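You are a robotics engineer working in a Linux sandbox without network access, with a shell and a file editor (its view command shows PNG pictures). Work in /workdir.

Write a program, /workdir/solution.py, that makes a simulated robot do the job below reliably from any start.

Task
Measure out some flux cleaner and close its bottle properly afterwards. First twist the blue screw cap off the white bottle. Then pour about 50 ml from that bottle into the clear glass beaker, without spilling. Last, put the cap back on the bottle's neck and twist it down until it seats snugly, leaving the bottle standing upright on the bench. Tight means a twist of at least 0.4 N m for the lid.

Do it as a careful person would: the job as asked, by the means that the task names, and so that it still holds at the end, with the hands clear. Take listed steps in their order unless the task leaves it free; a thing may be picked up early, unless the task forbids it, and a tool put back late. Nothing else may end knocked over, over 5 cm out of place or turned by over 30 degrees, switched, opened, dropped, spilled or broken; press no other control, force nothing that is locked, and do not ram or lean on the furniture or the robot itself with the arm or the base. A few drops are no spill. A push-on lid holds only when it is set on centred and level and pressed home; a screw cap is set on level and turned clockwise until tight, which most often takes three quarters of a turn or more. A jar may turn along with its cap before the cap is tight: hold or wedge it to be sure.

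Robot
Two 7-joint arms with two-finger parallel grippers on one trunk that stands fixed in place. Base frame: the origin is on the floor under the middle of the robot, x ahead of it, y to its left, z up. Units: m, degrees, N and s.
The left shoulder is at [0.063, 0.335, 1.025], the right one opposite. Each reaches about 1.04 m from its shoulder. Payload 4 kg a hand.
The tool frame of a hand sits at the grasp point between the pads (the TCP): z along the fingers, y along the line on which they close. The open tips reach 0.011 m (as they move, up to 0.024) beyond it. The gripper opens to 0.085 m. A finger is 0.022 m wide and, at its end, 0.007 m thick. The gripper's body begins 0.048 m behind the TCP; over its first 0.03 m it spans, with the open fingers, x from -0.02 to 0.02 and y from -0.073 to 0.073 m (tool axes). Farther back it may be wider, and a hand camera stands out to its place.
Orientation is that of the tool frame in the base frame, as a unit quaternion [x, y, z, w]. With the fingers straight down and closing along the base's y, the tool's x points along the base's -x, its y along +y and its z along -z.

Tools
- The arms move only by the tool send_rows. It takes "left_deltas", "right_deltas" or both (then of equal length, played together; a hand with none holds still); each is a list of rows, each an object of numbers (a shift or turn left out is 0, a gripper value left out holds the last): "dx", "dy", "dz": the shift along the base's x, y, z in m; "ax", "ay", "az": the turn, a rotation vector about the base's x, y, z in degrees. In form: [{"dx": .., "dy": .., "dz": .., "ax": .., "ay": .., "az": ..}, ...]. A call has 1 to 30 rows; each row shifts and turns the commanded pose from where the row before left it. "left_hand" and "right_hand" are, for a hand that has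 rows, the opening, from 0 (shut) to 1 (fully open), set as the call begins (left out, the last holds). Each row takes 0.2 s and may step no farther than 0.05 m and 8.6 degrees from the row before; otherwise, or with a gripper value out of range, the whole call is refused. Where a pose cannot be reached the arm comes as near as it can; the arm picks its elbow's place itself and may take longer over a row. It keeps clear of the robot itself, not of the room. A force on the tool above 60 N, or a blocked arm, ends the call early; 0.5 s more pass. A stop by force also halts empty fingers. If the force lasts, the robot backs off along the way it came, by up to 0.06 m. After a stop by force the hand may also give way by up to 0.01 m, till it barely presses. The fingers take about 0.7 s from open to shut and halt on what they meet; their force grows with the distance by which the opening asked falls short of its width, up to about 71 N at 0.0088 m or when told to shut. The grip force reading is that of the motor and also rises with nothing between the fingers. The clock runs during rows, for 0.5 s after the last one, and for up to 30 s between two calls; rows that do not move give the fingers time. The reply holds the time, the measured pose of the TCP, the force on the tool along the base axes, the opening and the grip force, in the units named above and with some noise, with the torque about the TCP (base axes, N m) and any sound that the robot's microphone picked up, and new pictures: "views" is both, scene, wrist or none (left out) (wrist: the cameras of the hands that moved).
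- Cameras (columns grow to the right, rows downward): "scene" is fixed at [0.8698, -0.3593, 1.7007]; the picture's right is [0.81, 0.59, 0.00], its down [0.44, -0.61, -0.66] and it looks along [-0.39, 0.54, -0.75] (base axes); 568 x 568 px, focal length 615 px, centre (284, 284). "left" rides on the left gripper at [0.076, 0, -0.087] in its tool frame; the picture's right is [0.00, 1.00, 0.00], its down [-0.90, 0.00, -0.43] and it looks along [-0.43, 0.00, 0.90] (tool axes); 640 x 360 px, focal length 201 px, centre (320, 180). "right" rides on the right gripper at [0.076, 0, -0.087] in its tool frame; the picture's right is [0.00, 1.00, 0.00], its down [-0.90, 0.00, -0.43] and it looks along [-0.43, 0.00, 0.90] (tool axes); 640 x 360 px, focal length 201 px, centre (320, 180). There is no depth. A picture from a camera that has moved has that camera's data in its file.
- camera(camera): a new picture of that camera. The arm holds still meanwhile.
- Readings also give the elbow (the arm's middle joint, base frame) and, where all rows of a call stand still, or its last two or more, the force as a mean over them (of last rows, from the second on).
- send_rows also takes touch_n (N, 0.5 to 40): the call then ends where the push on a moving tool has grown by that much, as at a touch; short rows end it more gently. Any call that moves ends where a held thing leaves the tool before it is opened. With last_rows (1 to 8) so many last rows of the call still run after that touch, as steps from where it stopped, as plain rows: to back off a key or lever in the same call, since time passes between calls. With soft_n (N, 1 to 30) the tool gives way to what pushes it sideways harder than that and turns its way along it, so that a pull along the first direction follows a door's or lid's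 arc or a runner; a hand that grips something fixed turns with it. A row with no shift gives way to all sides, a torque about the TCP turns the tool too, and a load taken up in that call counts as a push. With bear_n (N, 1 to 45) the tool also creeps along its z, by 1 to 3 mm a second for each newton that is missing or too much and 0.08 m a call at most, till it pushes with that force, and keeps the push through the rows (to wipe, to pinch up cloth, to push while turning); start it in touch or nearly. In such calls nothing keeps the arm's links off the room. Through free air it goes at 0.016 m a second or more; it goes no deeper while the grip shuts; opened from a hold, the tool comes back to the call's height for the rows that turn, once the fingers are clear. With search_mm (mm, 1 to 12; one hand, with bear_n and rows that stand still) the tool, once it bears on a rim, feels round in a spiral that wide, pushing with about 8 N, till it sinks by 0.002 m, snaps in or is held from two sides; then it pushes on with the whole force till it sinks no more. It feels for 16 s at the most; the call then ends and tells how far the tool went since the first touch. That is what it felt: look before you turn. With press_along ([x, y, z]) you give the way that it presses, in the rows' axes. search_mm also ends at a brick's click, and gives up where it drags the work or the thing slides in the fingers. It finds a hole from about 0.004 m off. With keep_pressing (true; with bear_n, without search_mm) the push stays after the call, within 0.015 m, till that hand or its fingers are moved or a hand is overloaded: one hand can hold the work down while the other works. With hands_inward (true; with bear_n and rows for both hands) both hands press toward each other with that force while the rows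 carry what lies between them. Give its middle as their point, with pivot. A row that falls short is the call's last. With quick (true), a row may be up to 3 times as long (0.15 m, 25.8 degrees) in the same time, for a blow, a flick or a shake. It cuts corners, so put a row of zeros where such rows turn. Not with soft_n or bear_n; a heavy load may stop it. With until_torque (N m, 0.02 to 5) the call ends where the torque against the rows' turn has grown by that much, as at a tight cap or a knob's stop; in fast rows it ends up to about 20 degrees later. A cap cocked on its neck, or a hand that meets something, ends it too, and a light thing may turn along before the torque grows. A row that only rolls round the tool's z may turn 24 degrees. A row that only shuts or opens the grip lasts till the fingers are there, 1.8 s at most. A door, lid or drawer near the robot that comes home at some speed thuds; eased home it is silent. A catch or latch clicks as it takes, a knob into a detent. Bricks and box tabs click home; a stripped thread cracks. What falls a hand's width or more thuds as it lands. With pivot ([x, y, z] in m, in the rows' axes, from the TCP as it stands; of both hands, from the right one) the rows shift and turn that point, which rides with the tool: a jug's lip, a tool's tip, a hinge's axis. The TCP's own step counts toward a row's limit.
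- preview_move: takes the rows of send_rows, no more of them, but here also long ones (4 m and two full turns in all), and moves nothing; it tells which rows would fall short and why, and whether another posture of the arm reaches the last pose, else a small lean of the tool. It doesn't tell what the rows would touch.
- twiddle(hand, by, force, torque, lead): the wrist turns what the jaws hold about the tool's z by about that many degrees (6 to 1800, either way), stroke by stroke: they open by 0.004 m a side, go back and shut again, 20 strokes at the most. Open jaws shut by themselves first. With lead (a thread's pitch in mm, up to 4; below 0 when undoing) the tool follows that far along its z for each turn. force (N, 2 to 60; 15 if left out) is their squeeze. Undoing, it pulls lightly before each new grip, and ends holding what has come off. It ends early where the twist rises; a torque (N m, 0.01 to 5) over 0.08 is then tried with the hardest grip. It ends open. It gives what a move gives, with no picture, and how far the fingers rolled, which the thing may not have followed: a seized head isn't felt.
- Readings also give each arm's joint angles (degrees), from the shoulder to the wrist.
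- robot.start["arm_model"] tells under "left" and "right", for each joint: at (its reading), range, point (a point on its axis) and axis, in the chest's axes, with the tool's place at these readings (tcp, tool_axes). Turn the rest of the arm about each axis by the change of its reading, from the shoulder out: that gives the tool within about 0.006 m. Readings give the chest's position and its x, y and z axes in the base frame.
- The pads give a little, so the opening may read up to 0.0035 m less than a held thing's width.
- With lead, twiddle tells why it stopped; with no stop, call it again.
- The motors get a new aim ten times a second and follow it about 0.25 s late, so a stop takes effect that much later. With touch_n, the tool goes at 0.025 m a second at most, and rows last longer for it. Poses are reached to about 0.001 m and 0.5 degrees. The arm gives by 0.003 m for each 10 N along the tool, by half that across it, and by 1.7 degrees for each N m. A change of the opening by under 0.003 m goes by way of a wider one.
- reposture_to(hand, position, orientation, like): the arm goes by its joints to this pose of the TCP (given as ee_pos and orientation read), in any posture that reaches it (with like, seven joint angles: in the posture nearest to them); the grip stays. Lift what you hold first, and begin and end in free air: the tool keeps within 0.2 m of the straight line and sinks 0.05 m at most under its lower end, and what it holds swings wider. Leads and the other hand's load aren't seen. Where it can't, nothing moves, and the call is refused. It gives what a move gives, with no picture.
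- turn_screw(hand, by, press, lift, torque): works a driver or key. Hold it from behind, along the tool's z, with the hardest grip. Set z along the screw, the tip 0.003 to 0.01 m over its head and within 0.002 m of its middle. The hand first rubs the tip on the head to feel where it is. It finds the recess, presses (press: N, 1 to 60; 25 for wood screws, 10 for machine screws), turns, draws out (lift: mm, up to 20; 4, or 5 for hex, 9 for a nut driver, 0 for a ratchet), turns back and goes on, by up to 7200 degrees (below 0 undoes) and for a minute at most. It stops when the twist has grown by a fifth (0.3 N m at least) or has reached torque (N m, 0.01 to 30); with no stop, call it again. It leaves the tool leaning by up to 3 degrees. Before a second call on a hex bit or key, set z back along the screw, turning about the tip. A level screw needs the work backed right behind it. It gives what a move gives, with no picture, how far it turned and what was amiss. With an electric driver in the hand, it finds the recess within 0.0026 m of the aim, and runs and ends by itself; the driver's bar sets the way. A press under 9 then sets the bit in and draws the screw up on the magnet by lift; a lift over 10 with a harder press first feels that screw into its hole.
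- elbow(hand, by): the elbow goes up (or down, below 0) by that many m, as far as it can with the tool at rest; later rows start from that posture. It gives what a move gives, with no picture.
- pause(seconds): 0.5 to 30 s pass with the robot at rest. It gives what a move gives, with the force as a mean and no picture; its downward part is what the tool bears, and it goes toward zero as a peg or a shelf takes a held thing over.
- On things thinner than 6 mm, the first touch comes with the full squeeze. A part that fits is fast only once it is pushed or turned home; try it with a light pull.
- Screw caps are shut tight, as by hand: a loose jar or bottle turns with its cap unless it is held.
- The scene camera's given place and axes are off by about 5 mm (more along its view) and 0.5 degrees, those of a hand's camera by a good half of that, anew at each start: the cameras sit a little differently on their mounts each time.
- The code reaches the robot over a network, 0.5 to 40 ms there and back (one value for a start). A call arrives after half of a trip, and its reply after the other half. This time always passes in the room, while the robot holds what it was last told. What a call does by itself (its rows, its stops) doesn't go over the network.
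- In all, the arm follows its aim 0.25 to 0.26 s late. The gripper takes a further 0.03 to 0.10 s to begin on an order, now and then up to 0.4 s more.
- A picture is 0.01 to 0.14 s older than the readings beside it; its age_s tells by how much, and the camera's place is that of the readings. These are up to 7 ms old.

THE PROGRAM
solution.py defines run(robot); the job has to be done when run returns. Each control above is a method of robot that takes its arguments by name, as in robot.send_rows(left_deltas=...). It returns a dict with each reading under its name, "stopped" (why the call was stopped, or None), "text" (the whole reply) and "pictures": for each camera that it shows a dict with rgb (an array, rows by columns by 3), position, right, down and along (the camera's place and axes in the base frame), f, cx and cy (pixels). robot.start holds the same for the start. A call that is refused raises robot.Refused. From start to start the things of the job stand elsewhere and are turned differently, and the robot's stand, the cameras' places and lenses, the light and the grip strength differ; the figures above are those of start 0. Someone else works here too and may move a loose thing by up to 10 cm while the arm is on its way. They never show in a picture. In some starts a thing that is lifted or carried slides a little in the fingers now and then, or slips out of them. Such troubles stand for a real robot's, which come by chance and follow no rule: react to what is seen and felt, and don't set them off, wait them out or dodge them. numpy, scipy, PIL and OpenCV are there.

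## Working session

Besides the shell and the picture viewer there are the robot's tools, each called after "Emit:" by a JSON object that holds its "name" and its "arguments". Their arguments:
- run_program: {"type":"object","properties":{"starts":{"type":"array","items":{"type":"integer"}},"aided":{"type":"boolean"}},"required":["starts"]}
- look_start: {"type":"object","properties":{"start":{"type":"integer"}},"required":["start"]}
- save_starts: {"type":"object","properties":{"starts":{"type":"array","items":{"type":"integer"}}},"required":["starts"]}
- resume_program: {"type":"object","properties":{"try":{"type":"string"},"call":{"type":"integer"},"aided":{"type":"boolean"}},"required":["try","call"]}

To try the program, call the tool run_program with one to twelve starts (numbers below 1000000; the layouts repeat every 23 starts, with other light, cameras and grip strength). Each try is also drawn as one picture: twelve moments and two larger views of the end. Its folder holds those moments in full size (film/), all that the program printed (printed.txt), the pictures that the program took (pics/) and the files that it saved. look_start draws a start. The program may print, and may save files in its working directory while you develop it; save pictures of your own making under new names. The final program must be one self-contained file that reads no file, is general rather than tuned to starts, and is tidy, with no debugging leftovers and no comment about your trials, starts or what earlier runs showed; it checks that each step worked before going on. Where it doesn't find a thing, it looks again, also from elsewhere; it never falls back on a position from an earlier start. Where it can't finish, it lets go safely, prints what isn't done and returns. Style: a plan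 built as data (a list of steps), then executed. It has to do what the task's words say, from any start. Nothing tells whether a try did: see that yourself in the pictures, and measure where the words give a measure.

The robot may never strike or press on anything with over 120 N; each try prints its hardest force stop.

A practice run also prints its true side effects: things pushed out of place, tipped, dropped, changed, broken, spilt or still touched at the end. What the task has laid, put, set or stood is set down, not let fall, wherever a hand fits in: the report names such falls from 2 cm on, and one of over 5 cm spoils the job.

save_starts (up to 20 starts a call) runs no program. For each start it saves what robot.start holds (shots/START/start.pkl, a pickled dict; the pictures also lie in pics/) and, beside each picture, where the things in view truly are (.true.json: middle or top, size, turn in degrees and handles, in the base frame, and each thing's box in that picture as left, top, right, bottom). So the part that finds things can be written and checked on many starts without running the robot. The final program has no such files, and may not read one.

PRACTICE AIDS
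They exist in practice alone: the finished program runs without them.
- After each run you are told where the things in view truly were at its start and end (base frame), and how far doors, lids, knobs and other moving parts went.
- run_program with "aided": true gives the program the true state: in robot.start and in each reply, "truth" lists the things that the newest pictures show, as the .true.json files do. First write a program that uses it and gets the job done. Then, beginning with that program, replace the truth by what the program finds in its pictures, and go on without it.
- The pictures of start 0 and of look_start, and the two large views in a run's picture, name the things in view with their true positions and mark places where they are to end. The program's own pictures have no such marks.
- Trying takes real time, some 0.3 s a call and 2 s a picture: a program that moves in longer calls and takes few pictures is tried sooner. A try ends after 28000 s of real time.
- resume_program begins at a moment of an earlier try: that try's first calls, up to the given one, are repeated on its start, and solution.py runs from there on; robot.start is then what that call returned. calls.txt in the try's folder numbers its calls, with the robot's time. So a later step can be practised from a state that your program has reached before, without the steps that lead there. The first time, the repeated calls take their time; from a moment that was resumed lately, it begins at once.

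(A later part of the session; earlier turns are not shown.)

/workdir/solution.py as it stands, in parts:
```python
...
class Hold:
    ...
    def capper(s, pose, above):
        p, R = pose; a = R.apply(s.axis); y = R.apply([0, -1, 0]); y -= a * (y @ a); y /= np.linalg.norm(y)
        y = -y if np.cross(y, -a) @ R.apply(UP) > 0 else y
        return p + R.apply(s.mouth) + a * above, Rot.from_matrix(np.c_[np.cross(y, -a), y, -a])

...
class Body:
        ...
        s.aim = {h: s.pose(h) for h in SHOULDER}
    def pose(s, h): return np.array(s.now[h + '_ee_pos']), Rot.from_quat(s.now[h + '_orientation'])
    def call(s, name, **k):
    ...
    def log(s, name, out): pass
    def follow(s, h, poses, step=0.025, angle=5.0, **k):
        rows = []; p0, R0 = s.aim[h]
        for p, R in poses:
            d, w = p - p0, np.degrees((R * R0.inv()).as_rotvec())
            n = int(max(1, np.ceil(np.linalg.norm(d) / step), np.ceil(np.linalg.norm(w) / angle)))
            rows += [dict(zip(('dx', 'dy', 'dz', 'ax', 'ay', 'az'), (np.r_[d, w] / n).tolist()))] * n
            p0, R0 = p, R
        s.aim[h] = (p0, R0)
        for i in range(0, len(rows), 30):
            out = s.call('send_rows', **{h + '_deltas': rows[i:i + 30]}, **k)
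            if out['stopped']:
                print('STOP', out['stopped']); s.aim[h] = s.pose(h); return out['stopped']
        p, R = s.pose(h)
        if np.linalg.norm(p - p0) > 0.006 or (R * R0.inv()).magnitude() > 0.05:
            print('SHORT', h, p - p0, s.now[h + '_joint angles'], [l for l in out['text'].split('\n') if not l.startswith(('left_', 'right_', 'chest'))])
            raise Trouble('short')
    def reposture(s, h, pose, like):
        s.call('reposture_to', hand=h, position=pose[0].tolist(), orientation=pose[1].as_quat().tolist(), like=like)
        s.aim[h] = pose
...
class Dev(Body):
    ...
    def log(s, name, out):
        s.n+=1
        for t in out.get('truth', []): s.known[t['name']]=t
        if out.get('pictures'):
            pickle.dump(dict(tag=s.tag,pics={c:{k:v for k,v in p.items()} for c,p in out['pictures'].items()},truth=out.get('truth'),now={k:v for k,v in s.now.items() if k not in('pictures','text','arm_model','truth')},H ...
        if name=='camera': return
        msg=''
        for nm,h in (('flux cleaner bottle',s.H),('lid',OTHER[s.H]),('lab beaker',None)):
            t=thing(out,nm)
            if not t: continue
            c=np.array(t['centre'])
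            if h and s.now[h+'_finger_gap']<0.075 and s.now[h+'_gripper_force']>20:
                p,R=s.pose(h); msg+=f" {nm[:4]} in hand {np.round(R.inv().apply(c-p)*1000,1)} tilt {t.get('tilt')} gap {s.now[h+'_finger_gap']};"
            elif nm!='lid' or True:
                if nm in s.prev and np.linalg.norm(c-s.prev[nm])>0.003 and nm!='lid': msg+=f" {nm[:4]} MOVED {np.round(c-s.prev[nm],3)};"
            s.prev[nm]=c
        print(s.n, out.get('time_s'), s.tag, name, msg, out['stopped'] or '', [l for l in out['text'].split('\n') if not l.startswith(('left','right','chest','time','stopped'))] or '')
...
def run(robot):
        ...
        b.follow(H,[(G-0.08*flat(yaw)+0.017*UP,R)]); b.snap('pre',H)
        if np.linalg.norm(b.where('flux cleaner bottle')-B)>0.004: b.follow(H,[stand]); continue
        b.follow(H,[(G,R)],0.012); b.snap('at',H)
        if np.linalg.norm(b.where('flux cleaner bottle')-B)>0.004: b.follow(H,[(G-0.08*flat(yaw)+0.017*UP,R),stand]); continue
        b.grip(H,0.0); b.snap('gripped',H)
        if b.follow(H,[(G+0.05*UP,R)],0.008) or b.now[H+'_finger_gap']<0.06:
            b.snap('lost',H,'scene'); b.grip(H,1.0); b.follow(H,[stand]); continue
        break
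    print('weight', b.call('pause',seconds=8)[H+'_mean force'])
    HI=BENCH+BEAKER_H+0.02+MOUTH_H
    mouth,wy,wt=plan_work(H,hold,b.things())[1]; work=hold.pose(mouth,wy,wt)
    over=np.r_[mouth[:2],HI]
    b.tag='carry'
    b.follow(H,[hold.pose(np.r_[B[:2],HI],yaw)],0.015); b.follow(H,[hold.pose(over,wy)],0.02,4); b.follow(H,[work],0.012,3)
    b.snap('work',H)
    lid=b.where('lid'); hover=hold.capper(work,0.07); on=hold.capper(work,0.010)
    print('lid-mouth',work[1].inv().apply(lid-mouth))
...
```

```bash
cd /workdir; grep -h STOP runs/008_*/printed.txt | cut -c1-160 | sort | uniq -c | sort -rn | head -8; cat > dev/core.py <<'E'
"""Uncap the flux cleaner, pour 50 ml into the beaker, and screw the cap back on.

One hand, the holder, grips the bottle from the side throughout. The other, the
capper, twists the cap off, keeps it during the pour and screws it on again.
Things are found by fitting their outlines to the pictures. The liquid is poured
in doses, and its level in the beaker is read after each.
"""
import copy
from typing import NamedTuple

import cv2
import numpy as np
from scipy.ndimage import maximum_filter
from scipy.spatial.transform import Rotation

# The job.
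TARGET_ML, SHORT_ML, OVER_ML = 50.0, 2.5, 7.0
TIGHT_NM = 0.7

# The things; heights count from a thing's foot.
BENCH = 0.9
BODY_R, BODY_H, NECK_R, RING_H, MOUTH_H = 0.034, 0.115, 0.0141, 0.15, 0.168
CAP_R, CAP_LOW, CAP_MID, CAP_TOP = 0.0168, 0.155, 0.163, 0.1706
BEAKER_R, BEAKER_H = 0.0348, 0.094
LIQUID_R, LIQUID_FLOOR = 0.0333, 0.0035
SPRAY_R, SPRAY_H = 0.065, 0.23

# The liquid: a bottle of this weight begins to pour at this tilt.
FULL_N, FULL_TILT, ML_PER_DEGREE, N_PER_ML = 2.47, 80.7, 15.5, 0.00775

# How the bottle is held and carried.
GRIP_H, GRIP_PITCH = 0.088, 12.0
LOW, HIGH = 0.05, 0.115
VIEW_TILT, VIEW_BACK, WORK_TILT = 60.0, 0.08, 22.0

# The robot. HAND covers a hand with balls (x, y, z, radius) in its tool frame.
UP = np.array([0.0, 0.0, 1.0])
SIDE = {'left': 1, 'right': -1}
OTHER = {'left': 'right', 'right': 'left'}
SHOULDER = {hand: np.array([0.06, 0.335 * side, 1.025]) for hand, side in SIDE.items()}
UPPER_ARM, FOREARM, WRIST = 0.4208, 0.3143, 0.3095
HAND = np.array(
    [(0, side * y, z, r) for side in (-1, 1) for y, z, r in (
        (0.048, 0, 0.014), (0.056, -0.03, 0.017), (0.055, -0.06, 0.02), (0.04, -0.085, 0.026))]
    + [(0, 0, -0.085, 0.036), (0, 0, -0.125, 0.042), (-0.028, 0, -0.115, 0.03),
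       (0.085, 0, -0.105, 0.025), (0.055, 0.025, -0.165, 0.025), (0.055, -0.025, -0.165, 0.025)]
    + [(0, 0, z, 0.048) for z in (-0.17, -0.215, -0.26, -0.31)])


class Trouble(Exception):
    """A step did not work."""


class Slipped(Trouble):
    """The bottle is no longer held well enough to go on."""


# ---------------------------------------------------------------- geometry

class Pose(NamedTuple):
    p: np.ndarray
    R: Rotation

    def point(self, local):
        return self.p + self.R.apply(local)

    def shifted(self, by):
        return Pose(self.p + by, self.R)

    def inverse(self):
        return Pose(-self.R.inv().apply(self.p), self.R.inv())


def unit(v):
    return v / np.linalg.norm(v, axis=-1, keepdims=True)


def flat(yaw):
    return np.array([np.cos(np.radians(yaw)), np.sin(np.radians(yaw)), 0.0])


def heading(v):
    return np.degrees(np.arctan2(v[1], v[0]))


def turn(axis, degrees):
    return Rotation.from_rotvec(np.asarray(axis) * np.radians(degrees))


def facing(y, z):
    """The tool's orientation with the fingers along z, closing as nearly along y as can be."""
    y = unit(y - z * (y @ z))
    return Rotation.from_matrix(np.c_[np.cross(y, z), y, z])


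def distance(a, b):
    return np.linalg.norm(a - b)


# ---------------------------------------------------------------- seeing

class View:
    """A picture, its camera, and the layers in which outlines are sought."""

    def __init__(self, picture):
        self.place = np.array(picture['position'])
        self.axes = np.array([picture['right'], picture['down'], picture['along']])
        self.f = picture['f']
        self.centre = np.array([picture['cx'], picture['cy']]) - 0.5
        rgb = np.asarray(picture['rgb'], np.float32)
        light = rgb.mean(2)
        white = np.maximum(np.median(rgb[light >= np.median(light)], axis=0), 1)
        red, green, blue = np.moveaxis(rgb / white, 2, 0)
        grey = light / white.mean()
        self.layers = {'grey': grey, 'blue': blue - red, 'ring': 0.6 * (blue - red - grey),
                       'tint': np.log((blue + 0.05) / ((red + green) / 2 + 0.05))}
        self.blurred = {}

    def placed(self, place, axes):
        view = copy.copy(self)
        view.place, view.axes = place, axes
        return view

    def moved(self, pose):
        """This view in the frame in which its own frame has the given pose."""
        return self.placed(pose.point(self.place), pose.R.apply(self.axes))

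    def pixels(self, points):
        local = (points - self.place) @ self.axes.T
        return self.centre + self.f * local[..., :2] / np.maximum(local[..., 2:], 1e-3)

    def shows(self, points):
        return (abs(self.pixels(points) - self.centre) < self.centre).all(-1)

    def read(self, layer, pixels, blur):
        if (layer, blur) not in self.blurred:
            self.blurred[layer, blur] = cv2.GaussianBlur(self.layers[layer], (0, 0), blur)
        return cv2.remap(self.blurred[layer, blur], pixels.astype(np.float32), None,
                         cv2.INTER_LINEAR, borderMode=cv2.BORDER_REPLICATE)

    def fill(self, layer, lines, low, high):
        """How far, from 0 to 1, the layer lies between low and high along the lines."""
        value = self.read(layer, self.pixels(lines), 0.8)
        return np.clip((value - low) / (high - low), 0, 1) * self.shows(lines)

    def across(self, layer, lines, width, at):
        """The layer beside the lines; +1 is inside an outline that runs anticlockwise."""
        pixels = self.pixels(lines)
        middle, step = (pixels[:, 1:] + pixels[:, :-1]) / 2, np.diff(pixels, axis=1)
        normal = step[..., ::-1] * [1, -1] / (np.linalg.norm(step, axis=-1, keepdims=True) + 1e-9)
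        return [self.read(layer, middle + k * width * normal, 0.6 * width) for k in at]

    def edge(self, layer, lines, width):
        inner, outer = self.across(layer, lines, width, (1, -1))
        return (inner - outer) / np.sqrt(abs(inner - outer) + 0.08)

    def groove(self, lines, width):
        """How clearly a dark line runs along the lines, from -1 to 1."""
        inner, middle, outer = self.across('grey', lines, width, (1, 0, -1))
        depth = (inner + outer) / 2 - abs(inner - outer) / 4 - middle
        return np.tanh(depth / (0.035 * (inner + outer) + 0.01))


class Lathe:
    """Outlines, as a view sees them, of a round thing in many trial poses at once."""

    def __init__(self, view, feet, axes=UP):
        self.foot, self.axis = feet[:, None], np.broadcast_to(axes, feet.shape)[:, None]
        towards = view.place - self.foot
        self.height = (towards * self.axis).sum(-1, keepdims=True)
        level = towards - self.height * self.axis
        self.range = np.linalg.norm(level, axis=-1, keepdims=True) + 1e-9
        self.front = level / self.range
        self.right = np.cross(self.axis, self.front)

    def arc(self, h, r, start, end, pieces):
        """Part of a circle; angle 0 is on the side that looks lowest."""
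        angle = np.radians(np.linspace(start, end, pieces + 1))[:, None]
        low = np.sign(self.height - h) * self.front
        return self.foot + h * self.axis + r * (np.cos(angle) * low + np.sin(angle) * self.right)

    def flanks(self, h0, r0, h1, r1, pieces):
        """The right and the left outline of a cone."""
        h, r = np.linspace(h0, h1, pieces + 1)[:, None], np.linspace(r0, r1, pieces + 1)[:, None]
        cos = np.clip((r + (r1 - r0) / (h1 - h0) * (self.height - h)) / self.range, -1, 1)
        middle = self.foot + h * self.axis + r * cos * self.front
        aside = r * np.sqrt(1 - cos * cos) * self.right
        return middle + aside, (middle - aside)[:, ::-1]


def search(mark, guess, spread, widths, draws=1500):
    """The values within guess +- spread with the best mark, going from blurred to sharp."""
    rng = np.random.default_rng(0)
    guess, spread = np.asarray(guess, float), np.asarray(spread, float)
    pool = np.vstack([guess, guess + spread * rng.uniform(-1, 1, (draws, len(spread)))])
    for width in widths:
        marks = mark(pool, width)
        for _ in range(8):
            best = np.argsort(-marks)[:30]
            pool, marks = pool[best], marks[best]
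            a, b, c = pool[rng.integers(30, size=(3, 200))]
            stir = 0.008 * width * spread * rng.normal(size=a.shape) * rng.random((200, 1))
            young = np.clip(a + 0.8 * (b - c) + stir, guess - spread, guess + spread)
            pool, marks = np.vstack([pool, young]), np.r_[marks, mark(young, width)]
    return pool[marks.argmax()], marks.max()


def mean_of(marks):
    return np.hstack(marks).mean(1)


def fit_mount(views):
    """How far a hand's camera sits from its given place, told by the open finger pads."""
    y = 0.0425
    pad = [np.linspace([-0.011, y, -0.024], [-0.011, y, 0.0072], 15),
           np.linspace([-0.008, y, 0.0102], [0.007, y, 0.0102], 9),
           np.linspace([0.0088, y + 0.001, 0.0091], [0.0088, y + 0.005, 0.0091], 6)]
    lines = [line[::-1] for line in pad] + [line * [1, -1, 1] for line in pad]

    def mark(shifts, width):
        return -mean_of([view.edge('grey', line - shifts[:, None], width)
                         for view in views for line in lines])
    return search(mark, [0, 0, 0], [0.012] * 3, (3, 1.5, 1), 600)


def body_marks(view, lathe, width):
    sides = (lathe.flanks(0.122, 0.0309, 0.143, 0.017, 8)
             + lathe.flanks(0.098, BODY_R, BODY_H, BODY_R, 6))
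    return ([view.edge('ring', lathe.arc(RING_H, 0.0167, -80, 80, 20), width)]
            + [view.edge('grey', side, width) for side in sides])


def neck_marks(view, lathe, width):
    return [-view.edge('ring', lathe.arc(0.1518, NECK_R, -80, 80, 20), width),
            -view.edge('grey', lathe.arc(0.1674, 0.0126, 0, 360, 24), width)]


def cap_marks(view, lathe, width):
    """The cap seen from the side."""
    lines = (lathe.arc(CAP_TOP, 0.0165, 100, 260, 16), lathe.arc(CAP_LOW, 0.0165, -70, 70, 14),
             *lathe.flanks(0.1565, CAP_R, 0.169, CAP_R, 8))
    return [view.edge('blue', line, width) for line in lines]


def cap_top_marks(view, lathe, width):
    """The cap seen from above: its outline, its blue face and the bright bevel round that."""
    inner, middle, outer = view.across('grey', lathe.arc(0.17, 0.0161, -65, 65, 20), width, (1, 0, -1))
    faces = (lathe.arc(CAP_TOP, 0.012, 0, 360, 12), lathe.arc(0.16, CAP_R, -50, 50, 8),
             lathe.arc(0.167, CAP_R, -50, 50, 8))
    return ([view.edge('blue', lathe.arc(CAP_TOP, 0.0161, 85, 275, 20), width),
             view.edge('blue', lathe.arc(CAP_LOW, 0.0163, -70, 70, 14), width),
             0.25 * np.tanh((2 * middle - inner - outer) / 0.08)]
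            + [0.5 * view.fill('blue', face, 0, 0.15) for face in faces])


def fit_standing(view, foot, spread, capped):
    """The foot of the bottle that stands on the bench, and the mark of that fit."""
    def mark(feet, width):
        lathe = Lathe(view, feet)
        top = cap_marks if capped else neck_marks
        return mean_of(body_marks(view, lathe, width) + top(view, lathe, width))
    return search(mark, foot, [spread, spread, 0.001], (4, 2, 1), 3000)


def leaning(lean, roll):
    """The bottle's axis in the holder's tool frame."""
    lean, roll = np.radians(lean), np.radians(roll)
    return unit(np.stack([np.cos(lean), roll, np.sin(lean)], -1))


def fit_held(view, capped, play=0.0):
    """The held bottle's mouth, lean, roll and the cap's height over its seat; and the mark."""
    def mark(trial, width):
        axes = leaning(trial[:, 3], trial[:, 4])
        feet = trial[:, :3] - RING_H * axes
        top = cap_marks if capped else neck_marks
        return mean_of(body_marks(view, Lathe(view, feet, axes), width)
                       + top(view, Lathe(view, feet + trial[:, 5:] * axes, axes), width))
    best, quality = search(mark, [0.046, 0, -0.014, -GRIP_PITCH, 0, 0.45 * play],
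                           [0.024, 0.003, 0.028, 18, 1.5, 0.55 * play], (6, 3, 1.5, 1), 4000)
    return best[:3] + (MOUTH_H - RING_H) * leaning(*best[3:5]), *best[3:], quality


def cap_axis(lean):
    """The cap's axis in the capper's tool frame."""
    lean = np.radians(lean)
    return np.stack([np.sin(lean), 0 * lean, -np.cos(lean)], -1)


def fit_cap(views, guess, spread):
    """The middle and lean of the cap in the capper's fingers, from (view, marks) pairs."""
    def mark(trial, width):
        axes = cap_axis(trial[:, 3])
        feet = trial[:, :3] - CAP_MID * axes
        return sum(mean_of(marks(view, Lathe(view, feet, axes), width)) for view, marks in views)
    return search(mark, guess, spread, (4, 2, 1), 2500)


def bottle_sign(view, feet):
    """How much each place looks like a blue cap on a white body."""
    lathe = Lathe(view, feet)
    cap = view.fill('blue', lathe.arc(0.165, 0.009, 0, 360, 6), 0, 0.25).mean(1)
    around = view.fill('blue', lathe.arc(0.165, 0.032, 60, 300, 8), 0, 0.25).mean(1)
    body = np.hstack([lathe.arc(h, r, -50, 50, 3)
                      for h, r in ((0.13, 0.026), (BODY_H, BODY_R), (0.1, BODY_R), (0.03, BODY_R))])
    white = view.fill('grey', body, 0.6, 0.9) * (1 - view.fill('blue', body, 0, 0.25))
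    return cap * white.mean(1) ** 2 * (1 - 0.6 * around)


def rim_mark(view, feet, width):
    return np.maximum(view.groove(Lathe(view, feet).arc(BEAKER_H, BEAKER_R, 0, 360, 28), width), -0.3).mean(1)


def beaker_sign(view, feet, width=2.0):
    """How much each place looks like the beaker's dark rim over the dark ring in its floor."""
    ring = Lathe(view, feet).arc(0, 0.0245, 0, 360, 16)
    floor = np.maximum(view.groove(ring, 1.3 * width), -0.3).mean(1)
    rim = rim_mark(view, feet, width)
    return 0.4 * rim + 0.2 * floor + 0.4 * np.minimum(rim, floor + 0.15)


def spray_sign(view, feet):
    """How much each place looks like the tall blue spray bottle."""
    return view.fill('blue', feet[:, None] + np.linspace(0.095, 0.16, 8)[:, None] * UP, 0, 0.25).mean(1)


def scan(views, sign, shun=()):
    """The place on the bench where the views together show the sign best, and their sum there."""
    x, y = np.arange(0.45, 1.3, 0.003), np.arange(-0.5, 0.55, 0.003)
    grid = np.stack(np.broadcast_arrays(x[:, None], y, BENCH), -1)
    charts = [np.concatenate([sign(view, rows.reshape(-1, 3)) for rows in np.array_split(grid, 12)])
              .reshape(grid.shape[:2]).clip(0) for view in views]
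    total = sum(maximum_filter(chart, 9) for chart in charts)
    for place in shun:
        total[np.linalg.norm(grid - place, axis=-1) < 0.04] = 0
    best = np.unravel_index((total + 0.2 * sum(charts) * (total > 0)).argmax(), total.shape)
    return grid[best], total[best]


class Gauge:
    """Reads the beaker's level against a close view of it while it was empty."""
    HEIGHTS = np.arange(LIQUID_FLOOR, 0.045, 0.0001)

    def __init__(self, view, foot):
        self.foot = foot
        steady, self.clear = self.steady(view)
        self.offset = foot - steady
        self.empty = self.profile(view, foot)

    def steady(self, view):
        """The foot, shifted across the line of sight till the rim fits this view."""
        across = np.array([unit(np.cross(self.foot - view.place, UP)), UP])
        shift, quality = search(lambda trial, width: rim_mark(view, self.foot + trial @ across, width),
                                [0, 0], [0.003, 0.003], (2, 1.5), 200)
        return self.foot + shift @ across, quality

    def profile(self, view, foot):
        lines = Lathe(view, foot + self.HEIGHTS[:, None] * UP).arc(0, LIQUID_R, 0, 360, 90)
        inner, outer = view.across('tint', lines, 2, (1, -1))
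        return np.tanh((inner - outer) / 0.05).mean(1)

    def in_place(self, view):
        return self.steady(view)[1] > 0.6 * self.clear

    def millilitres(self, view):
        """What the beaker holds, or None if no tinted surface shows."""
        rise = self.profile(view, self.steady(view)[0] + self.offset) - self.empty
        if rise.max() < 0.2:
            return None
        level = np.average(self.HEIGHTS, weights=np.maximum(rise - 0.75 * rise.max(), 0))
        return np.pi * LIQUID_R ** 2 * (level - LIQUID_FLOOR) * 1e6


# ---------------------------------------------------------------- planning

class Hold:
    """How the bottle lies in the holder's tool frame, and the hand's poses that follow from it."""

    def __init__(self, mouth=None, lean=-GRIP_PITCH):
        self.lean, self.axis = lean, leaning(lean, 0.0)
        self.mouth = self.axis * (MOUTH_H - GRIP_H) - 0.002 * UP if mouth is None else mouth

    def is_firm(self):
        """Whether the pads lie well on the straight part of the body."""
        below_mouth = self.mouth @ self.axis
        outwards = (self.mouth - below_mouth * self.axis)[2]
        return (MOUTH_H - below_mouth < BODY_H - 0.007 and outwards < 0.009
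                and abs(self.lean + GRIP_PITCH) < 13)

    def pose(self, mouth, yaw, tilt=0.0):
        fingers = turn(flat(yaw - 90), self.lean).apply(flat(yaw))
        R = turn(flat(yaw), tilt) * facing(flat(yaw - 90), fingers)
        return Pose(mouth - R.apply(self.mouth), R)

    def upright(self, foot, yaw, up=0.0):
        return self.pose(np.r_[foot[:2], BENCH + MOUTH_H + up], yaw)

    def approach(self, foot, yaw):
        """The way to a standing bottle: high behind it, level behind it, and round it."""
        at = self.upright(foot, yaw)
        return [at.shifted(-0.11 * flat(yaw) + 0.145 * UP), at.shifted(-0.08 * flat(yaw) + 0.017 * UP), at]

    def pouring(self, beaker, yaw, side, tilt, back=0.0, up=0.0):
        """The lip over the beaker, as low as the rim and the things on the bench allow."""
        forward, cos, sin = flat(yaw - 90 * side), np.cos(np.radians(tilt)), np.sin(np.radians(tilt))
        height = (BODY_R - NECK_R) * sin + max(BEAKER_H + 0.005 + 0.045 * cos, LOW + MOUTH_H * cos)
        lip = np.r_[beaker[:2], BENCH + height + up] - 0.005 * forward - back * flat(yaw)
        return self.pose(lip - NECK_R * (forward * cos - UP * sin), yaw, side * tilt)

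    def balls(self, pose):
        middles = self.mouth - np.outer([0.012, 0.055, 0.085, 0.115, 0.145], self.axis)
        return np.vstack([hand_balls(pose), np.c_[pose.point(middles), [0.018, 0.036, 0.036, 0.036, 0.04]]])

    def capping(self, pose, above):
        """The capper's pose on the bottle's axis, closing the same way as the holder."""
        axis = pose.R.apply(self.axis)
        return Pose(pose.point(self.mouth) + above * axis, facing(pose.R.apply([0, -1, 0]), -axis))


def hand_balls(pose):
    return np.c_[pose.point(HAND[:, :3]), HAND[:, 3]]


def strain(hand, pose):
    """The cost of a pose for an arm with its elbow up: 0 is easy, infinite is out of reach."""
    fingers = pose.R.apply(UP)
    wrist = pose.p - WRIST * fingers - SHOULDER[hand]
    reach, out = np.linalg.norm(wrist), unit(wrist)
    if not 0.27 < reach < 0.722:
        return np.inf
    along = (UPPER_ARM ** 2 - FOREARM ** 2 + reach ** 2) / (2 * reach)
    elbow = along * out + np.sqrt(UPPER_ARM ** 2 - along ** 2) * unit(UP - out * out[2])
    bend = np.degrees(np.arccos(np.clip(unit(wrist - elbow) @ fingers, -1, 1)))
    if bend > 110:
        return np.inf
    return (max(0, reach - 0.66, 0.33 - reach) / 0.05) ** 2 + (max(0, bend - 85) / 25) ** 2


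def crowding(balls, things):
    """The cost of the balls' nearness to things that stand about as (foot, radius, height)."""
    balls, gap = np.vstack(balls), np.inf
    for foot, radius, height in things:
        aside = np.linalg.norm(balls[:, :2] - foot[:2], axis=1) - radius
        above = balls[:, 2] - BENCH - height
        apart = np.where((aside > 0) & (above > 0), np.hypot(aside, above), np.maximum(aside, above))
        gap = min(gap, (apart - balls[:, 3]).min())
    return np.inf if gap < 0.006 else (max(0, 0.05 - gap) / 0.015) ** 2


def cheapest(options):
    return min(options, key=lambda option: option[0])


def plan_grasp(hand, hold, foot, things):
    """The cost and the yaw of the best way to the standing bottle."""
    def option(off):
        yaw = heading(foot - SHOULDER[hand]) + off
        high, near, at = hold.approach(foot, yaw)
        poses = [high, near, at, at.shifted(HIGH * UP), near.shifted((at.p - near.p) / 2),
                 near.shifted((high.p - near.p) / 3)]
        return (max(strain(hand, pose) for pose in poses) + (off / 40) ** 2
                + crowding([hand_balls(pose) for pose in poses], things)), yaw
    return cheapest(option(off) for off in range(-75, 76, 5))


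def plan_pour(hand, hold, beaker, things):
    """The cost, the yaw and the side of the best way to pour."""
    def option(off, side):
        yaw = heading(beaker - SHOULDER[hand]) + off
        poses = [hold.pouring(beaker, yaw, side, tilt, VIEW_BACK, HIGH - LOW) for tilt in (0, 30, VIEW_TILT)]
        poses += [hold.pouring(beaker, yaw, side, *how) for how in ((VIEW_TILT, VIEW_BACK), (72,), (88,))]
        return (max(strain(hand, pose) for pose in poses) + (off / 40) ** 2 + 0.5 * (side != SIDE[hand])
                + crowding([hold.balls(pose) for pose in poses], things)), (yaw, side)
    return cheapest(option(off, side) for off in range(-60, 61, 10) for side in (1, -1))


def plan_work(hand, hold, things):
    """The cost, the mouth's place and the yaw at which the capper best reaches the cap."""
    side, tilt = SIDE[hand], np.radians(WORK_TILT)

    def option(x, y, off):
        mouth = np.array([x, side * y, BENCH + 0.07 + MOUTH_H * np.cos(tilt) + BODY_R * np.sin(tilt)])
        yaw = heading(mouth - SHOULDER[hand]) + side * off
        pose = hold.pose(mouth, yaw, side * WORK_TILT)
        return (strain(hand, pose) + strain(OTHER[hand], hold.capping(pose, 0.06)) + (off / 40) ** 2
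                + ((0.7 - x) / 0.04) ** 2 + crowding([hold.balls(pose)], things)), (mouth, yaw)
    return cheapest(option(x, y, off) for x in (0.58, 0.62, 0.66, 0.68, 0.7)
                    for y in np.arange(-0.3, 0.11, 0.05) for off in (-30, -15, 0, 15))


def lookout(hand, x, y, z, inward):
    """A pose over the front of the bench from which the hand's camera sees all of it."""
    side = SIDE[hand]
    R = turn(UP, -side * inward) * turn([0, 1, 0], -44) * Rotation.from_quat([0, 1, 0, 0])
    return Pose(np.array([x, side * y, z]), R)


# ---------------------------------------------------------------- moving

class Arms:
    """The robot's controls, with each move checked."""

    def __init__(self, robot):
        self.robot, self.now, self.mounts = robot, robot.start, {}

    def call(self, control, **arguments):
        self.now = getattr(self.robot, control)(**arguments)
        return self.now

    def pose(self, hand):
        return Pose(np.array(self.now[hand + '_ee_pos']), Rotation.from_quat(self.now[hand + '_orientation']))

    def gap(self, hand):
        return self.now[hand + '_finger_gap']

    def wrist(self, hand):
        return self.now[hand + '_joint angles'][6]

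    def weigh(self, hand, seconds):
        return -self.call('pause', seconds=seconds)[hand + '_mean force'][2]

    def scene(self):
        return View(self.robot.camera(camera='scene')['pictures']['scene'])

    def look(self, hand):
        """A new view from the hand's camera, in that hand's tool frame."""
        self.call('pause', seconds=0.5)
        view = View(self.robot.camera(camera=hand)['pictures'][hand])
        return view.placed(*self.mounts[hand]) if hand in self.mounts else view.moved(self.pose(hand).inverse())

    def look_out(self, hand):
        """A new view from the hand's camera, in the base frame."""
        return self.look(hand).moved(self.pose(hand))

    def grip(self, hand, opening):
        self.call('send_rows', **{hand + '_deltas': [{}] * 4, hand + '_hand': opening})

    def play(self, hand, poses, step, angle, **options):
        """Send the hand through the poses; gives the reason if it was stopped."""
        rows, last = [], self.pose(hand)
        for pose in poses:
            shift, spin = pose.p - last.p, np.degrees((pose.R * last.R.inv()).as_rotvec())
            count = int(max(np.linalg.norm(shift) / step, np.linalg.norm(spin) / angle)) + 1
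            row = dict(zip(('dx', 'dy', 'dz', 'ax', 'ay', 'az'), (np.r_[shift, spin] / count).tolist()))
            rows, last = rows + [row] * count, pose
        for first in range(0, len(rows), 30):
            stop = self.call('send_rows', **{hand + '_deltas': rows[first:first + 30]}, **options)['stopped']
            if stop and 'left the tool' in stop:
                raise Slipped(stop)
            if stop:
                return stop
        return None

    def move(self, hand, poses, step=0.02, angle=4.0):
        stop = self.play(hand, poses, step, angle)
        if stop:
            raise Trouble(stop)
        reached, wanted = self.pose(hand), poses[-1]
        if distance(reached.p, wanted.p) > 0.008 or (reached.R * wanted.R.inv()).magnitude() > 0.06:
            raise Trouble(f'the {hand} hand fell short of its pose')

    def feel(self, hand, pose, force):
        """Go slowly towards the pose; tells whether the hand touched something on the way."""
        return self.play(hand, [pose], 0.003, 2.0, touch_n=force) is not None

    def reposture(self, hand, pose, like):
        stop = self.call('reposture_to', hand=hand, position=pose.p.tolist(),
                         orientation=pose.R.as_quat().tolist(), like=like)['stopped']
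        if stop:
            raise Trouble(stop)

    def roll_to(self, hand, wrist):
        """Roll the hand about its fingers till its last joint reads so."""
        pose = self.pose(hand)
        angles = np.linspace(0, wrist - self.wrist(hand), 5)[1:]
        self.move(hand, [Pose(pose.p, pose.R * turn(UP, angle)) for angle in angles], angle=8.0)


# ---------------------------------------------------------------- the job

class Job:
    def __init__(self, robot):
        self.arms = Arms(robot)
        self.holder = self.capper = None
        self.bottle = self.beaker = self.spray = None    # their feet on the bench
        self.yaw = None                                  # of the holder, where the bottle stood
        self.hold, self.neck = Hold(), None              # the bottle in the holder
        self.cap = None                                  # its middle and lean in the capper
        self.free_wrist = None                           # the capper's last joint before twisting
        self.sideways = set()                            # hands turned to grip from the side
        self.gauge = None
        self.poured, self.dose_tilt = 0.0, None
        self.holding = self.has_cap = self.opened = False
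        self.capped = True

    # Finding things.

    def things(self, with_beaker=True):
        tall = [] if self.spray is None else [(self.spray, SPRAY_R, SPRAY_H)]
        return tall + [(self.beaker, BEAKER_R + 0.008, BEAKER_H + 0.002)] * with_beaker

    def all_views(self):
        return [self.arms.scene()] + [self.arms.look_out(hand) for hand in SIDE]

    def calibrate(self, hand):
        start = self.arms.robot.start
        pose = Pose(np.array(start[hand + '_ee_pos']), Rotation.from_quat(start[hand + '_orientation']))
        view = self.arms.look(hand)
        first = View(start['pictures'][hand]).moved(pose.inverse()).placed(view.place, view.axes)
        shift, quality = fit_mount([first, view])
        self.arms.mounts[hand] = view.place + shift * (quality > 0.2), view.axes

    def spot_bottle(self, views):
        foot, strength = scan(views, bottle_sign)
        if strength > 0.55:
            self.bottle = foot
        return strength > 0.55

    def spot_beaker(self, views, shun=()):
        foot, strength = scan(views, beaker_sign, shun)
        if strength > 0.4:
            self.beaker = foot
        return strength > 0.4

    def survey(self):
        arms, views = self.arms, [View(self.arms.robot.start['pictures']['scene'])]
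        for where in ((0.54, 0.15, 1.22, 10), (0.5, 0.36, 1.25, 30), (0.44, 0.12, 1.34, 0)):
            for hand in SIDE:
                arms.move(hand, [lookout(hand, *where)], 0.04, 8.0)
                if hand not in arms.mounts:
                    self.calibrate(hand)
            views = (views or [arms.scene()]) + [arms.look_out(hand) for hand in SIDE]
            if self.spot_bottle(views) and self.spot_beaker(views):
                foot, strength = scan(views, spray_sign, [self.bottle])
                self.spray = foot if strength > 1.6 else None
                return
            views = []
        raise Trouble('the bottle or the beaker is not to be seen')

    def see_standing(self, spread):
        """Find the bottle near where it is thought to stand; gives how far off it was."""
        foot, quality = fit_standing(self.arms.look_out(self.holder), self.bottle, spread, self.capped)
        if quality < 0.25:
            return np.inf
        off, self.bottle = distance(foot[:2], self.bottle[:2]), np.r_[foot[:2], BENCH]
        return off

    def see_held(self, view=None, play=0.0):
        """Find how the bottle lies in the fingers now; gives the cap's height over its seat."""
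        for _ in range(2):
            mouth, lean, roll, lift, quality = fit_held(view or self.arms.look(self.holder), self.capped, play)
            if quality > 0.22:
                break
            view = None
        if quality <= 0.22 or not 0.0625 < self.arms.gap(self.holder) < 0.072:
            raise Slipped('the bottle has slipped in the fingers')
        self.hold, self.neck = Hold(mouth * [1, 0, 1], lean), Hold(mouth, lean)
        return lift

    def see_cap(self, from_side=False):
        """Find how the cap lies in the capper's fingers, if asked with the holder's camera too."""
        arms = self.arms
        views = [(arms.look(self.capper), cap_top_marks)]
        self.cap, quality = fit_cap(views, [0, 0, 0.013, 0], [0.015, 0.002, 0.018, 20])
        if quality < 0.22 or arms.gap(self.capper) < 0.028:
            self.has_cap = arms.gap(self.capper) > 0.01
            raise Trouble('the cap is not to be seen in the fingers')
        if from_side:
            views.append((arms.look_out(self.holder).moved(arms.pose(self.capper).inverse()), cap_marks))
            self.cap, _ = fit_cap(views, self.cap, [0.005, 0.002, 0.005, 3])

    # Taking the bottle and putting it down.

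    def choose_hands(self):
        def cost(hand):
            return (plan_grasp(hand, Hold(), self.bottle, self.things())[0]
                    + plan_pour(hand, Hold(), self.beaker, self.things(False))[0]
                    + plan_work(hand, Hold(), self.things())[0]
                    - 3 * (hand == self.holder))
        if self.holder is None or not self.opened:
            self.holder = min(SIDE, key=cost)
        self.capper = OTHER[self.holder]

    def park(self, hand):
        pose = lookout(hand, 0.45, 0.4, 1.27, 25)
        if hand in self.sideways:
            self.arms.reposture(hand, pose, self.arms.robot.start[hand + '_joint angles'])
            self.sideways.remove(hand)
        elif distance(self.arms.pose(hand).p, pose.p) > 0.01:
            self.arms.move(hand, [pose], 0.025, 6.0)

    def reach_for_bottle(self):
        """Bring the open fingers round the bottle; False if it is not where it was seen."""
        arms, hand = self.arms, self.holder
        cost, self.yaw = plan_grasp(hand, Hold(), self.bottle, self.things())
        if cost == np.inf:
            raise Trouble('there is no free way to the bottle')
        high = Hold().approach(self.bottle, self.yaw)[0]
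        if hand in self.sideways:
            arms.move(hand, [high])
        else:
            arms.reposture(hand, high, [-SIDE[hand] * self.yaw - 15, 30, -20, 115, 0, -40, 15])
            self.sideways.add(hand)
        if self.see_standing(0.04) > 0.03:
            return False
        arms.move(hand, [Hold().approach(self.bottle, self.yaw)[1]])
        if self.see_standing(0.02) < 0.015:
            arms.move(hand, Hold().approach(self.bottle, self.yaw)[1:], 0.012)
            if self.see_standing(0.012) < 0.006:
                arms.move(hand, Hold().approach(self.bottle, self.yaw)[2:], 0.005)
                return True
        self.back_away()
        return False

    def back_away(self):
        near = self.arms.pose(self.holder).shifted(-0.08 * flat(self.yaw) + 0.017 * UP)
        high = Hold().approach(self.bottle, self.yaw)[0]
        self.arms.move(self.holder, [near, Pose(np.r_[near.p[:2], high.p[2]], high.R)], 0.015)

    def take_bottle(self):
        arms = self.arms
        for _ in range(6):
            self.choose_hands()
            if not self.has_cap:
                self.park(self.capper)
            if not self.reach_for_bottle():
                views = self.all_views()
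                self.spot_beaker(views)
                if self.capped:
                    self.spot_bottle(views)
                continue
            arms.grip(self.holder, 0.0)
            self.holding = True
            try:
                if arms.play(self.holder, [arms.pose(self.holder).shifted(0.04 * UP)], 0.008, 2.0):
                    raise Slipped('the bottle did not lift freely')
                self.check_hold()
                return
            except Slipped:
                self.let_bottle_go()
        raise Trouble('the bottle could not be gripped')

    def check_hold(self, view=None):
        self.see_held(view)
        if not self.hold.is_firm():
            raise Slipped('the bottle has slid too far in the fingers')

    def let_bottle_go(self):
        """Lower the bottle till the bench bears it, open the fingers and back away."""
        arms, hand = self.arms, self.holder
        if arms.weigh(hand, 2) > 1.0:
            pose = arms.pose(hand)
            if not arms.feel(hand, Pose(np.r_[pose.p[:2], BENCH + GRIP_H - 0.02], pose.R), 3.0):
                raise Trouble('the bottle did not meet the bench')
        arms.grip(hand, 1.0)
        self.holding = False
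        self.back_away()

    def carry(self, foot, yaw):
        """Right the bottle, and carry it above the things on the bench to over the given place."""
        arms, hold = self.arms, self.hold
        pose = arms.pose(self.holder)
        axis, mouth = pose.R.apply(hold.axis), pose.point(hold.mouth)
        now = heading(pose.R.apply(np.cross([0, 1, 0], hold.axis)) * -1)
        lowest = mouth[2] - MOUTH_H * axis[2] - BODY_R * np.hypot(*axis[:2])
        raised = pose.shifted(max(0, BENCH + HIGH - lowest) * UP)
        arms.move(self.holder, [raised, hold.upright(mouth, now, HIGH)], 0.014, 3.5)
        arms.move(self.holder, [hold.upright(foot, yaw, HIGH)])

    def put_bottle_down(self):
        arms, place = self.arms, self.bottle
        away = place - self.beaker
        place = place + unit(away * [1, 1, 0]) * max(0, 0.1 - np.hypot(*away[:2]))
        if plan_grasp(self.holder, self.hold, place, self.things())[0] == np.inf:
            raise Trouble("the bottle's place is not free")
        if not np.allclose(place, self.bottle):
            self.bottle, self.yaw = place, plan_grasp(self.holder, self.hold, place, self.things())[1]
        self.carry(place, self.yaw)
        try:
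            for up in (0.06, 0.012):
                self.see_held()
                arms.move(self.holder, [self.hold.upright(place, self.yaw, up)], 0.012, 3.0)
        except Slipped:
            pass
        self.let_bottle_go()
        if self.see_standing(0.04) == np.inf:
            raise Trouble('the bottle is not seen standing upright')

    # The cap.

    def present(self):
        """Hold the bottle still, leaning towards the capper."""
        cost, (mouth, yaw) = plan_work(self.holder, self.hold, self.things())
        if cost == np.inf:
            raise Slipped('the capper cannot reach the bottle as it is held')
        if distance(self.arms.pose(self.holder).point(self.hold.mouth), mouth) > 0.03:
            self.carry(mouth, yaw)
        for _ in range(3):
            before = self.hold
            self.arms.move(self.holder, [before.pose(mouth, yaw, SIDE[self.holder] * WORK_TILT)], 0.012, 3.0)
            self.check_hold()
            if distance(before.mouth, self.hold.mouth) < 0.004 and abs(before.lean - self.hold.lean) < 3:
                break

    def over_mouth(self, above):
        return self.neck.capping(self.arms.pose(self.holder), above)

    def bring_capper(self):
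        hover = self.over_mouth(0.06)
        if distance(self.arms.pose(self.capper).p, hover.p) > 0.08:
            aside = 0.3 * (self.arms.pose(self.capper).p - hover.p)
            self.arms.move(self.capper, [hover.shifted(aside + 0.01 * UP), hover], 0.025, 6.0)
            self.free_wrist = self.arms.wrist(self.capper)

    def twist(self, above, **how):
        """Centre the open fingers on the cap and twist it; gives why the twisting stopped."""
        for step in (0.008, 0.003):
            self.arms.move(self.capper, [self.over_mouth(above)], step)
        reply = self.arms.call('twiddle', hand=self.capper, **how)
        if 'crack' in reply['text']:
            raise Trouble('the thread cracked')
        return reply['stopped'] or ''

    def lift_capper(self):
        """Draw the capper off along the bottle's axis and unwind its wrist."""
        pose = self.arms.pose(self.capper)
        self.arms.move(self.capper, [Pose(self.over_mouth(0.055).p, pose.R)], 0.008)
        self.arms.roll_to(self.capper, self.free_wrist)

    def uncap(self):
        arms = self.arms
        self.present()
        arms.grip(self.capper, 0.62)
        self.bring_capper()
        for _ in range(4):
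            lift = self.see_held(play=0.006)
            stop = self.twist(0.011 + lift, by=-900, force=60, lead=-3)
            pose = arms.pose(self.capper)
            if 'come off' in stop and not arms.feel(self.capper, pose.shifted(pose.R.apply(-0.016 * UP)), 10.0):
                self.has_cap, self.opened, self.capped = True, True, False
                break
            arms.grip(self.capper, 0.62)
            self.lift_capper()
        else:
            raise Trouble('the cap did not come off')
        self.lift_capper()
        self.see_held()
        self.see_cap()
        self.park(self.capper)

    def cap_over_mouth(self, gap):
        """The capper's pose that holds the cap level, its edge that far over the mouth."""
        level = self.over_mouth(gap + CAP_MID - CAP_LOW)
        R = level.R * turn([0, 1, 0], self.cap[3])
        return Pose(level.p - R.apply(self.cap[:3]), R)

    def set_cap_on(self):
        """Centre the cap over the mouth and lower it; tells whether it sank onto the neck."""
        arms = self.arms
        self.see_cap()
        arms.move(self.capper, [self.cap_over_mouth(0.028)], 0.008)
        self.see_held()
        self.see_cap()
        arms.feel(self.capper, self.cap_over_mouth(0.008), 3.0)
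        for _ in range(4):
            self.see_cap(from_side=True)
            pose = self.cap_over_mouth(0.004)
            off = distance(pose.p, arms.pose(self.capper).p)
            arms.feel(self.capper, pose, 3.0)
            if off < 0.001:
                break
        arms.feel(self.capper, self.cap_over_mouth(-0.014), 5.0)
        sunk = self.cap_over_mouth(0).p - arms.pose(self.capper).p
        return sunk @ arms.pose(self.holder).R.apply(self.neck.axis) > 0.004

    def recap(self):
        arms = self.arms
        self.present()
        self.bring_capper()
        for _ in range(4):
            if self.set_cap_on():
                break
            self.lift_capper()
        else:
            raise Trouble('the cap did not go onto the neck')
        arms.grip(self.capper, 0.62)
        self.has_cap, self.capped = False, True
        for _ in range(4):
            lift = self.see_held(play=0.012)
            stop = self.twist(0.0135 + lift, by=900, force=30, lead=3, torque=TIGHT_NM)
            arms.grip(self.capper, 0.62)
            self.lift_capper()
            if 'torque asked for' in stop and self.see_held(play=0.012) < 0.001:
                break
        else:
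            raise Trouble('the cap did not seat tightly')
        self.park(self.capper)

    # The pour.

    def see_beaker(self, view, spread):
        """Find the beaker near where it is thought to stand."""
        def mark(feet, width):
            return rim_mark(view, feet, width) if self.poured else beaker_sign(view, feet, width)
        foot, quality = search(mark, self.beaker, [spread, spread, 0.001], (4, 2.5, 1.5), 4000)
        if quality > 0.22:
            self.beaker = foot
        return quality > 0.22

    def go_to_beaker(self):
        """Bring the tilted bottle low beside the beaker; gives the way to pour and a view."""
        arms, hand, shun = self.arms, self.holder, []
        for _ in range(5):
            cost, way = plan_pour(hand, self.hold, self.beaker, self.things(False))
            if cost == np.inf:
                raise Trouble('there is no free way to pour')
            poses = [self.hold.pouring(self.beaker, *way, tilt, VIEW_BACK, HIGH - LOW)
                     for tilt in np.linspace(0, VIEW_TILT, 5)]
            self.carry(poses[0].point(self.hold.mouth), way[0])
            arms.move(hand, poses[1:], 0.012, 3.0)
            view = arms.look(hand)
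            self.check_hold(view)
            if self.see_beaker(view.moved(arms.pose(hand)), 0.03):
                view = self.view_beaker(way)
                if self.see_beaker(view, 0.008):
                    return way, view
            shun.append(self.beaker)
            if not self.spot_beaker(self.all_views(), shun):
                self.carry(*plan_work(hand, self.hold, self.things())[1])
                self.spot_beaker(self.all_views(), shun[:-1])
                shun = []
        raise Trouble('the beaker is not to be seen')

    def view_beaker(self, way):
        arms = self.arms
        arms.move(self.holder, [self.hold.pouring(self.beaker, *way, VIEW_TILT, VIEW_BACK)], 0.012, 2.5)
        view = arms.look(self.holder)
        self.see_held(view)
        return view.moved(arms.pose(self.holder))

    def dose(self, way, tilt):
        """Tip the bottle over the beaker to that tilt till the flow has died down."""
        arms, hand = self.arms, self.holder
        arms.move(hand, [self.hold.pouring(self.beaker, *way, min(72, tilt - 9))], 0.012, 2.5)
        self.see_held()
        dry = self.hold.pouring(self.beaker, *way, min(72, tilt - 9))
        arms.move(hand, [dry, self.hold.pouring(self.beaker, *way, tilt - 5)], 0.006, 2.0)
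        arms.move(hand, [self.hold.pouring(self.beaker, *way, tilt)], 0.005, 0.7)
        arms.call('pause', seconds=8)
        arms.move(hand, [dry], 0.006, 2.5)
        arms.call('pause', seconds=1.5)

    def pour(self):
        arms = self.arms
        way, view = self.go_to_beaker()
        weight = arms.weigh(self.holder, 20) + self.poured * N_PER_ML
        if self.gauge is None:
            self.gauge = Gauge(view, self.beaker)
            self.dose_tilt = FULL_TILT - max(0, weight - FULL_N - 0.05) / N_PER_ML / ML_PER_DEGREE
        for _ in range(25):
            self.gauge.foot = self.beaker
            missing = TARGET_ML - self.poured
            if missing < SHORT_ML:
                break
            if not self.hold.is_firm():
                raise Slipped('the bottle has slid too far in the fingers')
            self.dose_tilt += min(missing, 30) / ML_PER_DEGREE
            if self.dose_tilt > 100:
                break
            self.dose(way, self.dose_tilt)
            view = self.view_beaker(way)
            if not self.gauge.in_place(view):
                way, view = self.go_to_beaker()
                self.gauge.foot = self.beaker
            seen = self.gauge.millilitres(view)
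            self.poured = max(0, (weight - arms.weigh(self.holder, 30)) / N_PER_ML) if seen is None else seen
        if not -SHORT_ML < self.poured - TARGET_ML < OVER_ML:
            raise Trouble(f'the beaker holds about {self.poured:.0f} ml')

    # The end.

    def clear_hands(self):
        """Put down whatever is still held, and move the hands away."""
        arms = self.arms
        if self.holding:
            self.let_bottle_go()
        if self.has_cap:
            side = SIDE[self.capper]
            above = Pose(np.array([0.72, 0.33 * side, BENCH + 0.1]), turn([0, 1, 0], -8) * Rotation.from_quat([0, 1, 0, 0]))
            arms.move(self.capper, [above])
            arms.feel(self.capper, above.shifted(-0.095 * UP), 3.0)
            arms.grip(self.capper, 0.62)
            self.has_cap = False
            arms.move(self.capper, [above])


# Each step: what it is, how it is done, and what must hold before it.
PLAN = [
    ('find the bottle and the beaker', Job.survey, lambda job: True),
    ('pick up the bottle', Job.take_bottle, lambda job: job.bottle is not None and job.beaker is not None),
    ('twist the cap off', Job.uncap, lambda job: job.holding),
    ('pour 50 ml into the beaker', Job.pour, lambda job: job.holding and job.opened),
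    ('screw the cap back on', Job.recap, lambda job: job.holding and job.has_cap),
    ('stand the bottle on the bench', Job.put_bottle_down, lambda job: job.holding),
    ('clear the hands', Job.clear_hands, lambda job: True),
]


def attempt(job, step):
    """Do a step; if the bottle slips meanwhile, grip it afresh and do the step again."""
    for _ in range(3):
        try:
            return step(job)
        except Slipped:
            job.park(job.capper)
            job.put_bottle_down()
            job.take_bottle()
    return step(job)


def run(robot):
    job, undone = Job(robot), []
    for name, step, ready in PLAN:
        try:
            if not ready(job):
                raise Trouble('an earlier step failed')
            attempt(job, step)
        except (Trouble, robot.Refused) as why:
            undone.append(f'Not done: {name} ({why}).')
    print('\n'.join(undone) or f'Done: about {job.poured:.0f} ml poured, cap tight, bottle standing.')
E
cat > dev/hook.py <<'E'


# ---- development hook
import pickle, time, traceback, sys
np.set_printoptions(suppress=True, linewidth=220, precision=2)
LOG = open('log.txt', 'w')
def say(*a): print(*a, file=LOG, flush=True)
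class Spy:
    def __init__(s, robot):
        s._r, s.start, s.Refused, s.n, s.known, s.now, s.job, s.prev = robot, robot.start, robot.Refused, 0, {}, robot.start, None, {}
        s.keep('start', robot.start)
    def keep(s, tag, out):
        for t in out.get('truth', []): s.known[t['name']] = t
        if out.get('pictures'):
            j = s.job
            pickle.dump(dict(tag=tag, pics={c: dict(p) for c, p in out['pictures'].items()}, truth=out.get('truth'), now={k: v for k, v in s.now.items() if k not in ('pictures', 'text', 'arm_model', 'truth')},
                H=j and j.holder, mounts=j and j.arms.mounts, beaker=j and j.beaker, bottle=j and j.bottle, capped=j and j.capped), open(f'p{s.n:03d}_{tag}.pkl', 'wb'))
    def __getattr__(s, name):
        def f(**k):
            stack = [fr.name for fr in traceback.extract_stack() if fr.name in vars(Job)]
            out = getattr(s._r, name)(**k); s.n += 1
            if 'left_ee_pos' in out: s.now = out
            s.keep('-'.join(stack[-2:]), out)
            msg = ''
            if name != 'camera' and s.job.holder:
                for nm, h in (('flux cleaner bottle', s.job.holder), ('lid', s.job.capper), ('lab beaker', None)):
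                    t = next((t for t in out.get('truth', []) if t['name'] == nm), None)
                    if not t: continue
                    c = np.array(t['centre'])
                    if h and s.now[h + '_finger_gap'] < 0.075 and s.now[h + '_gripper_force'] > 20:
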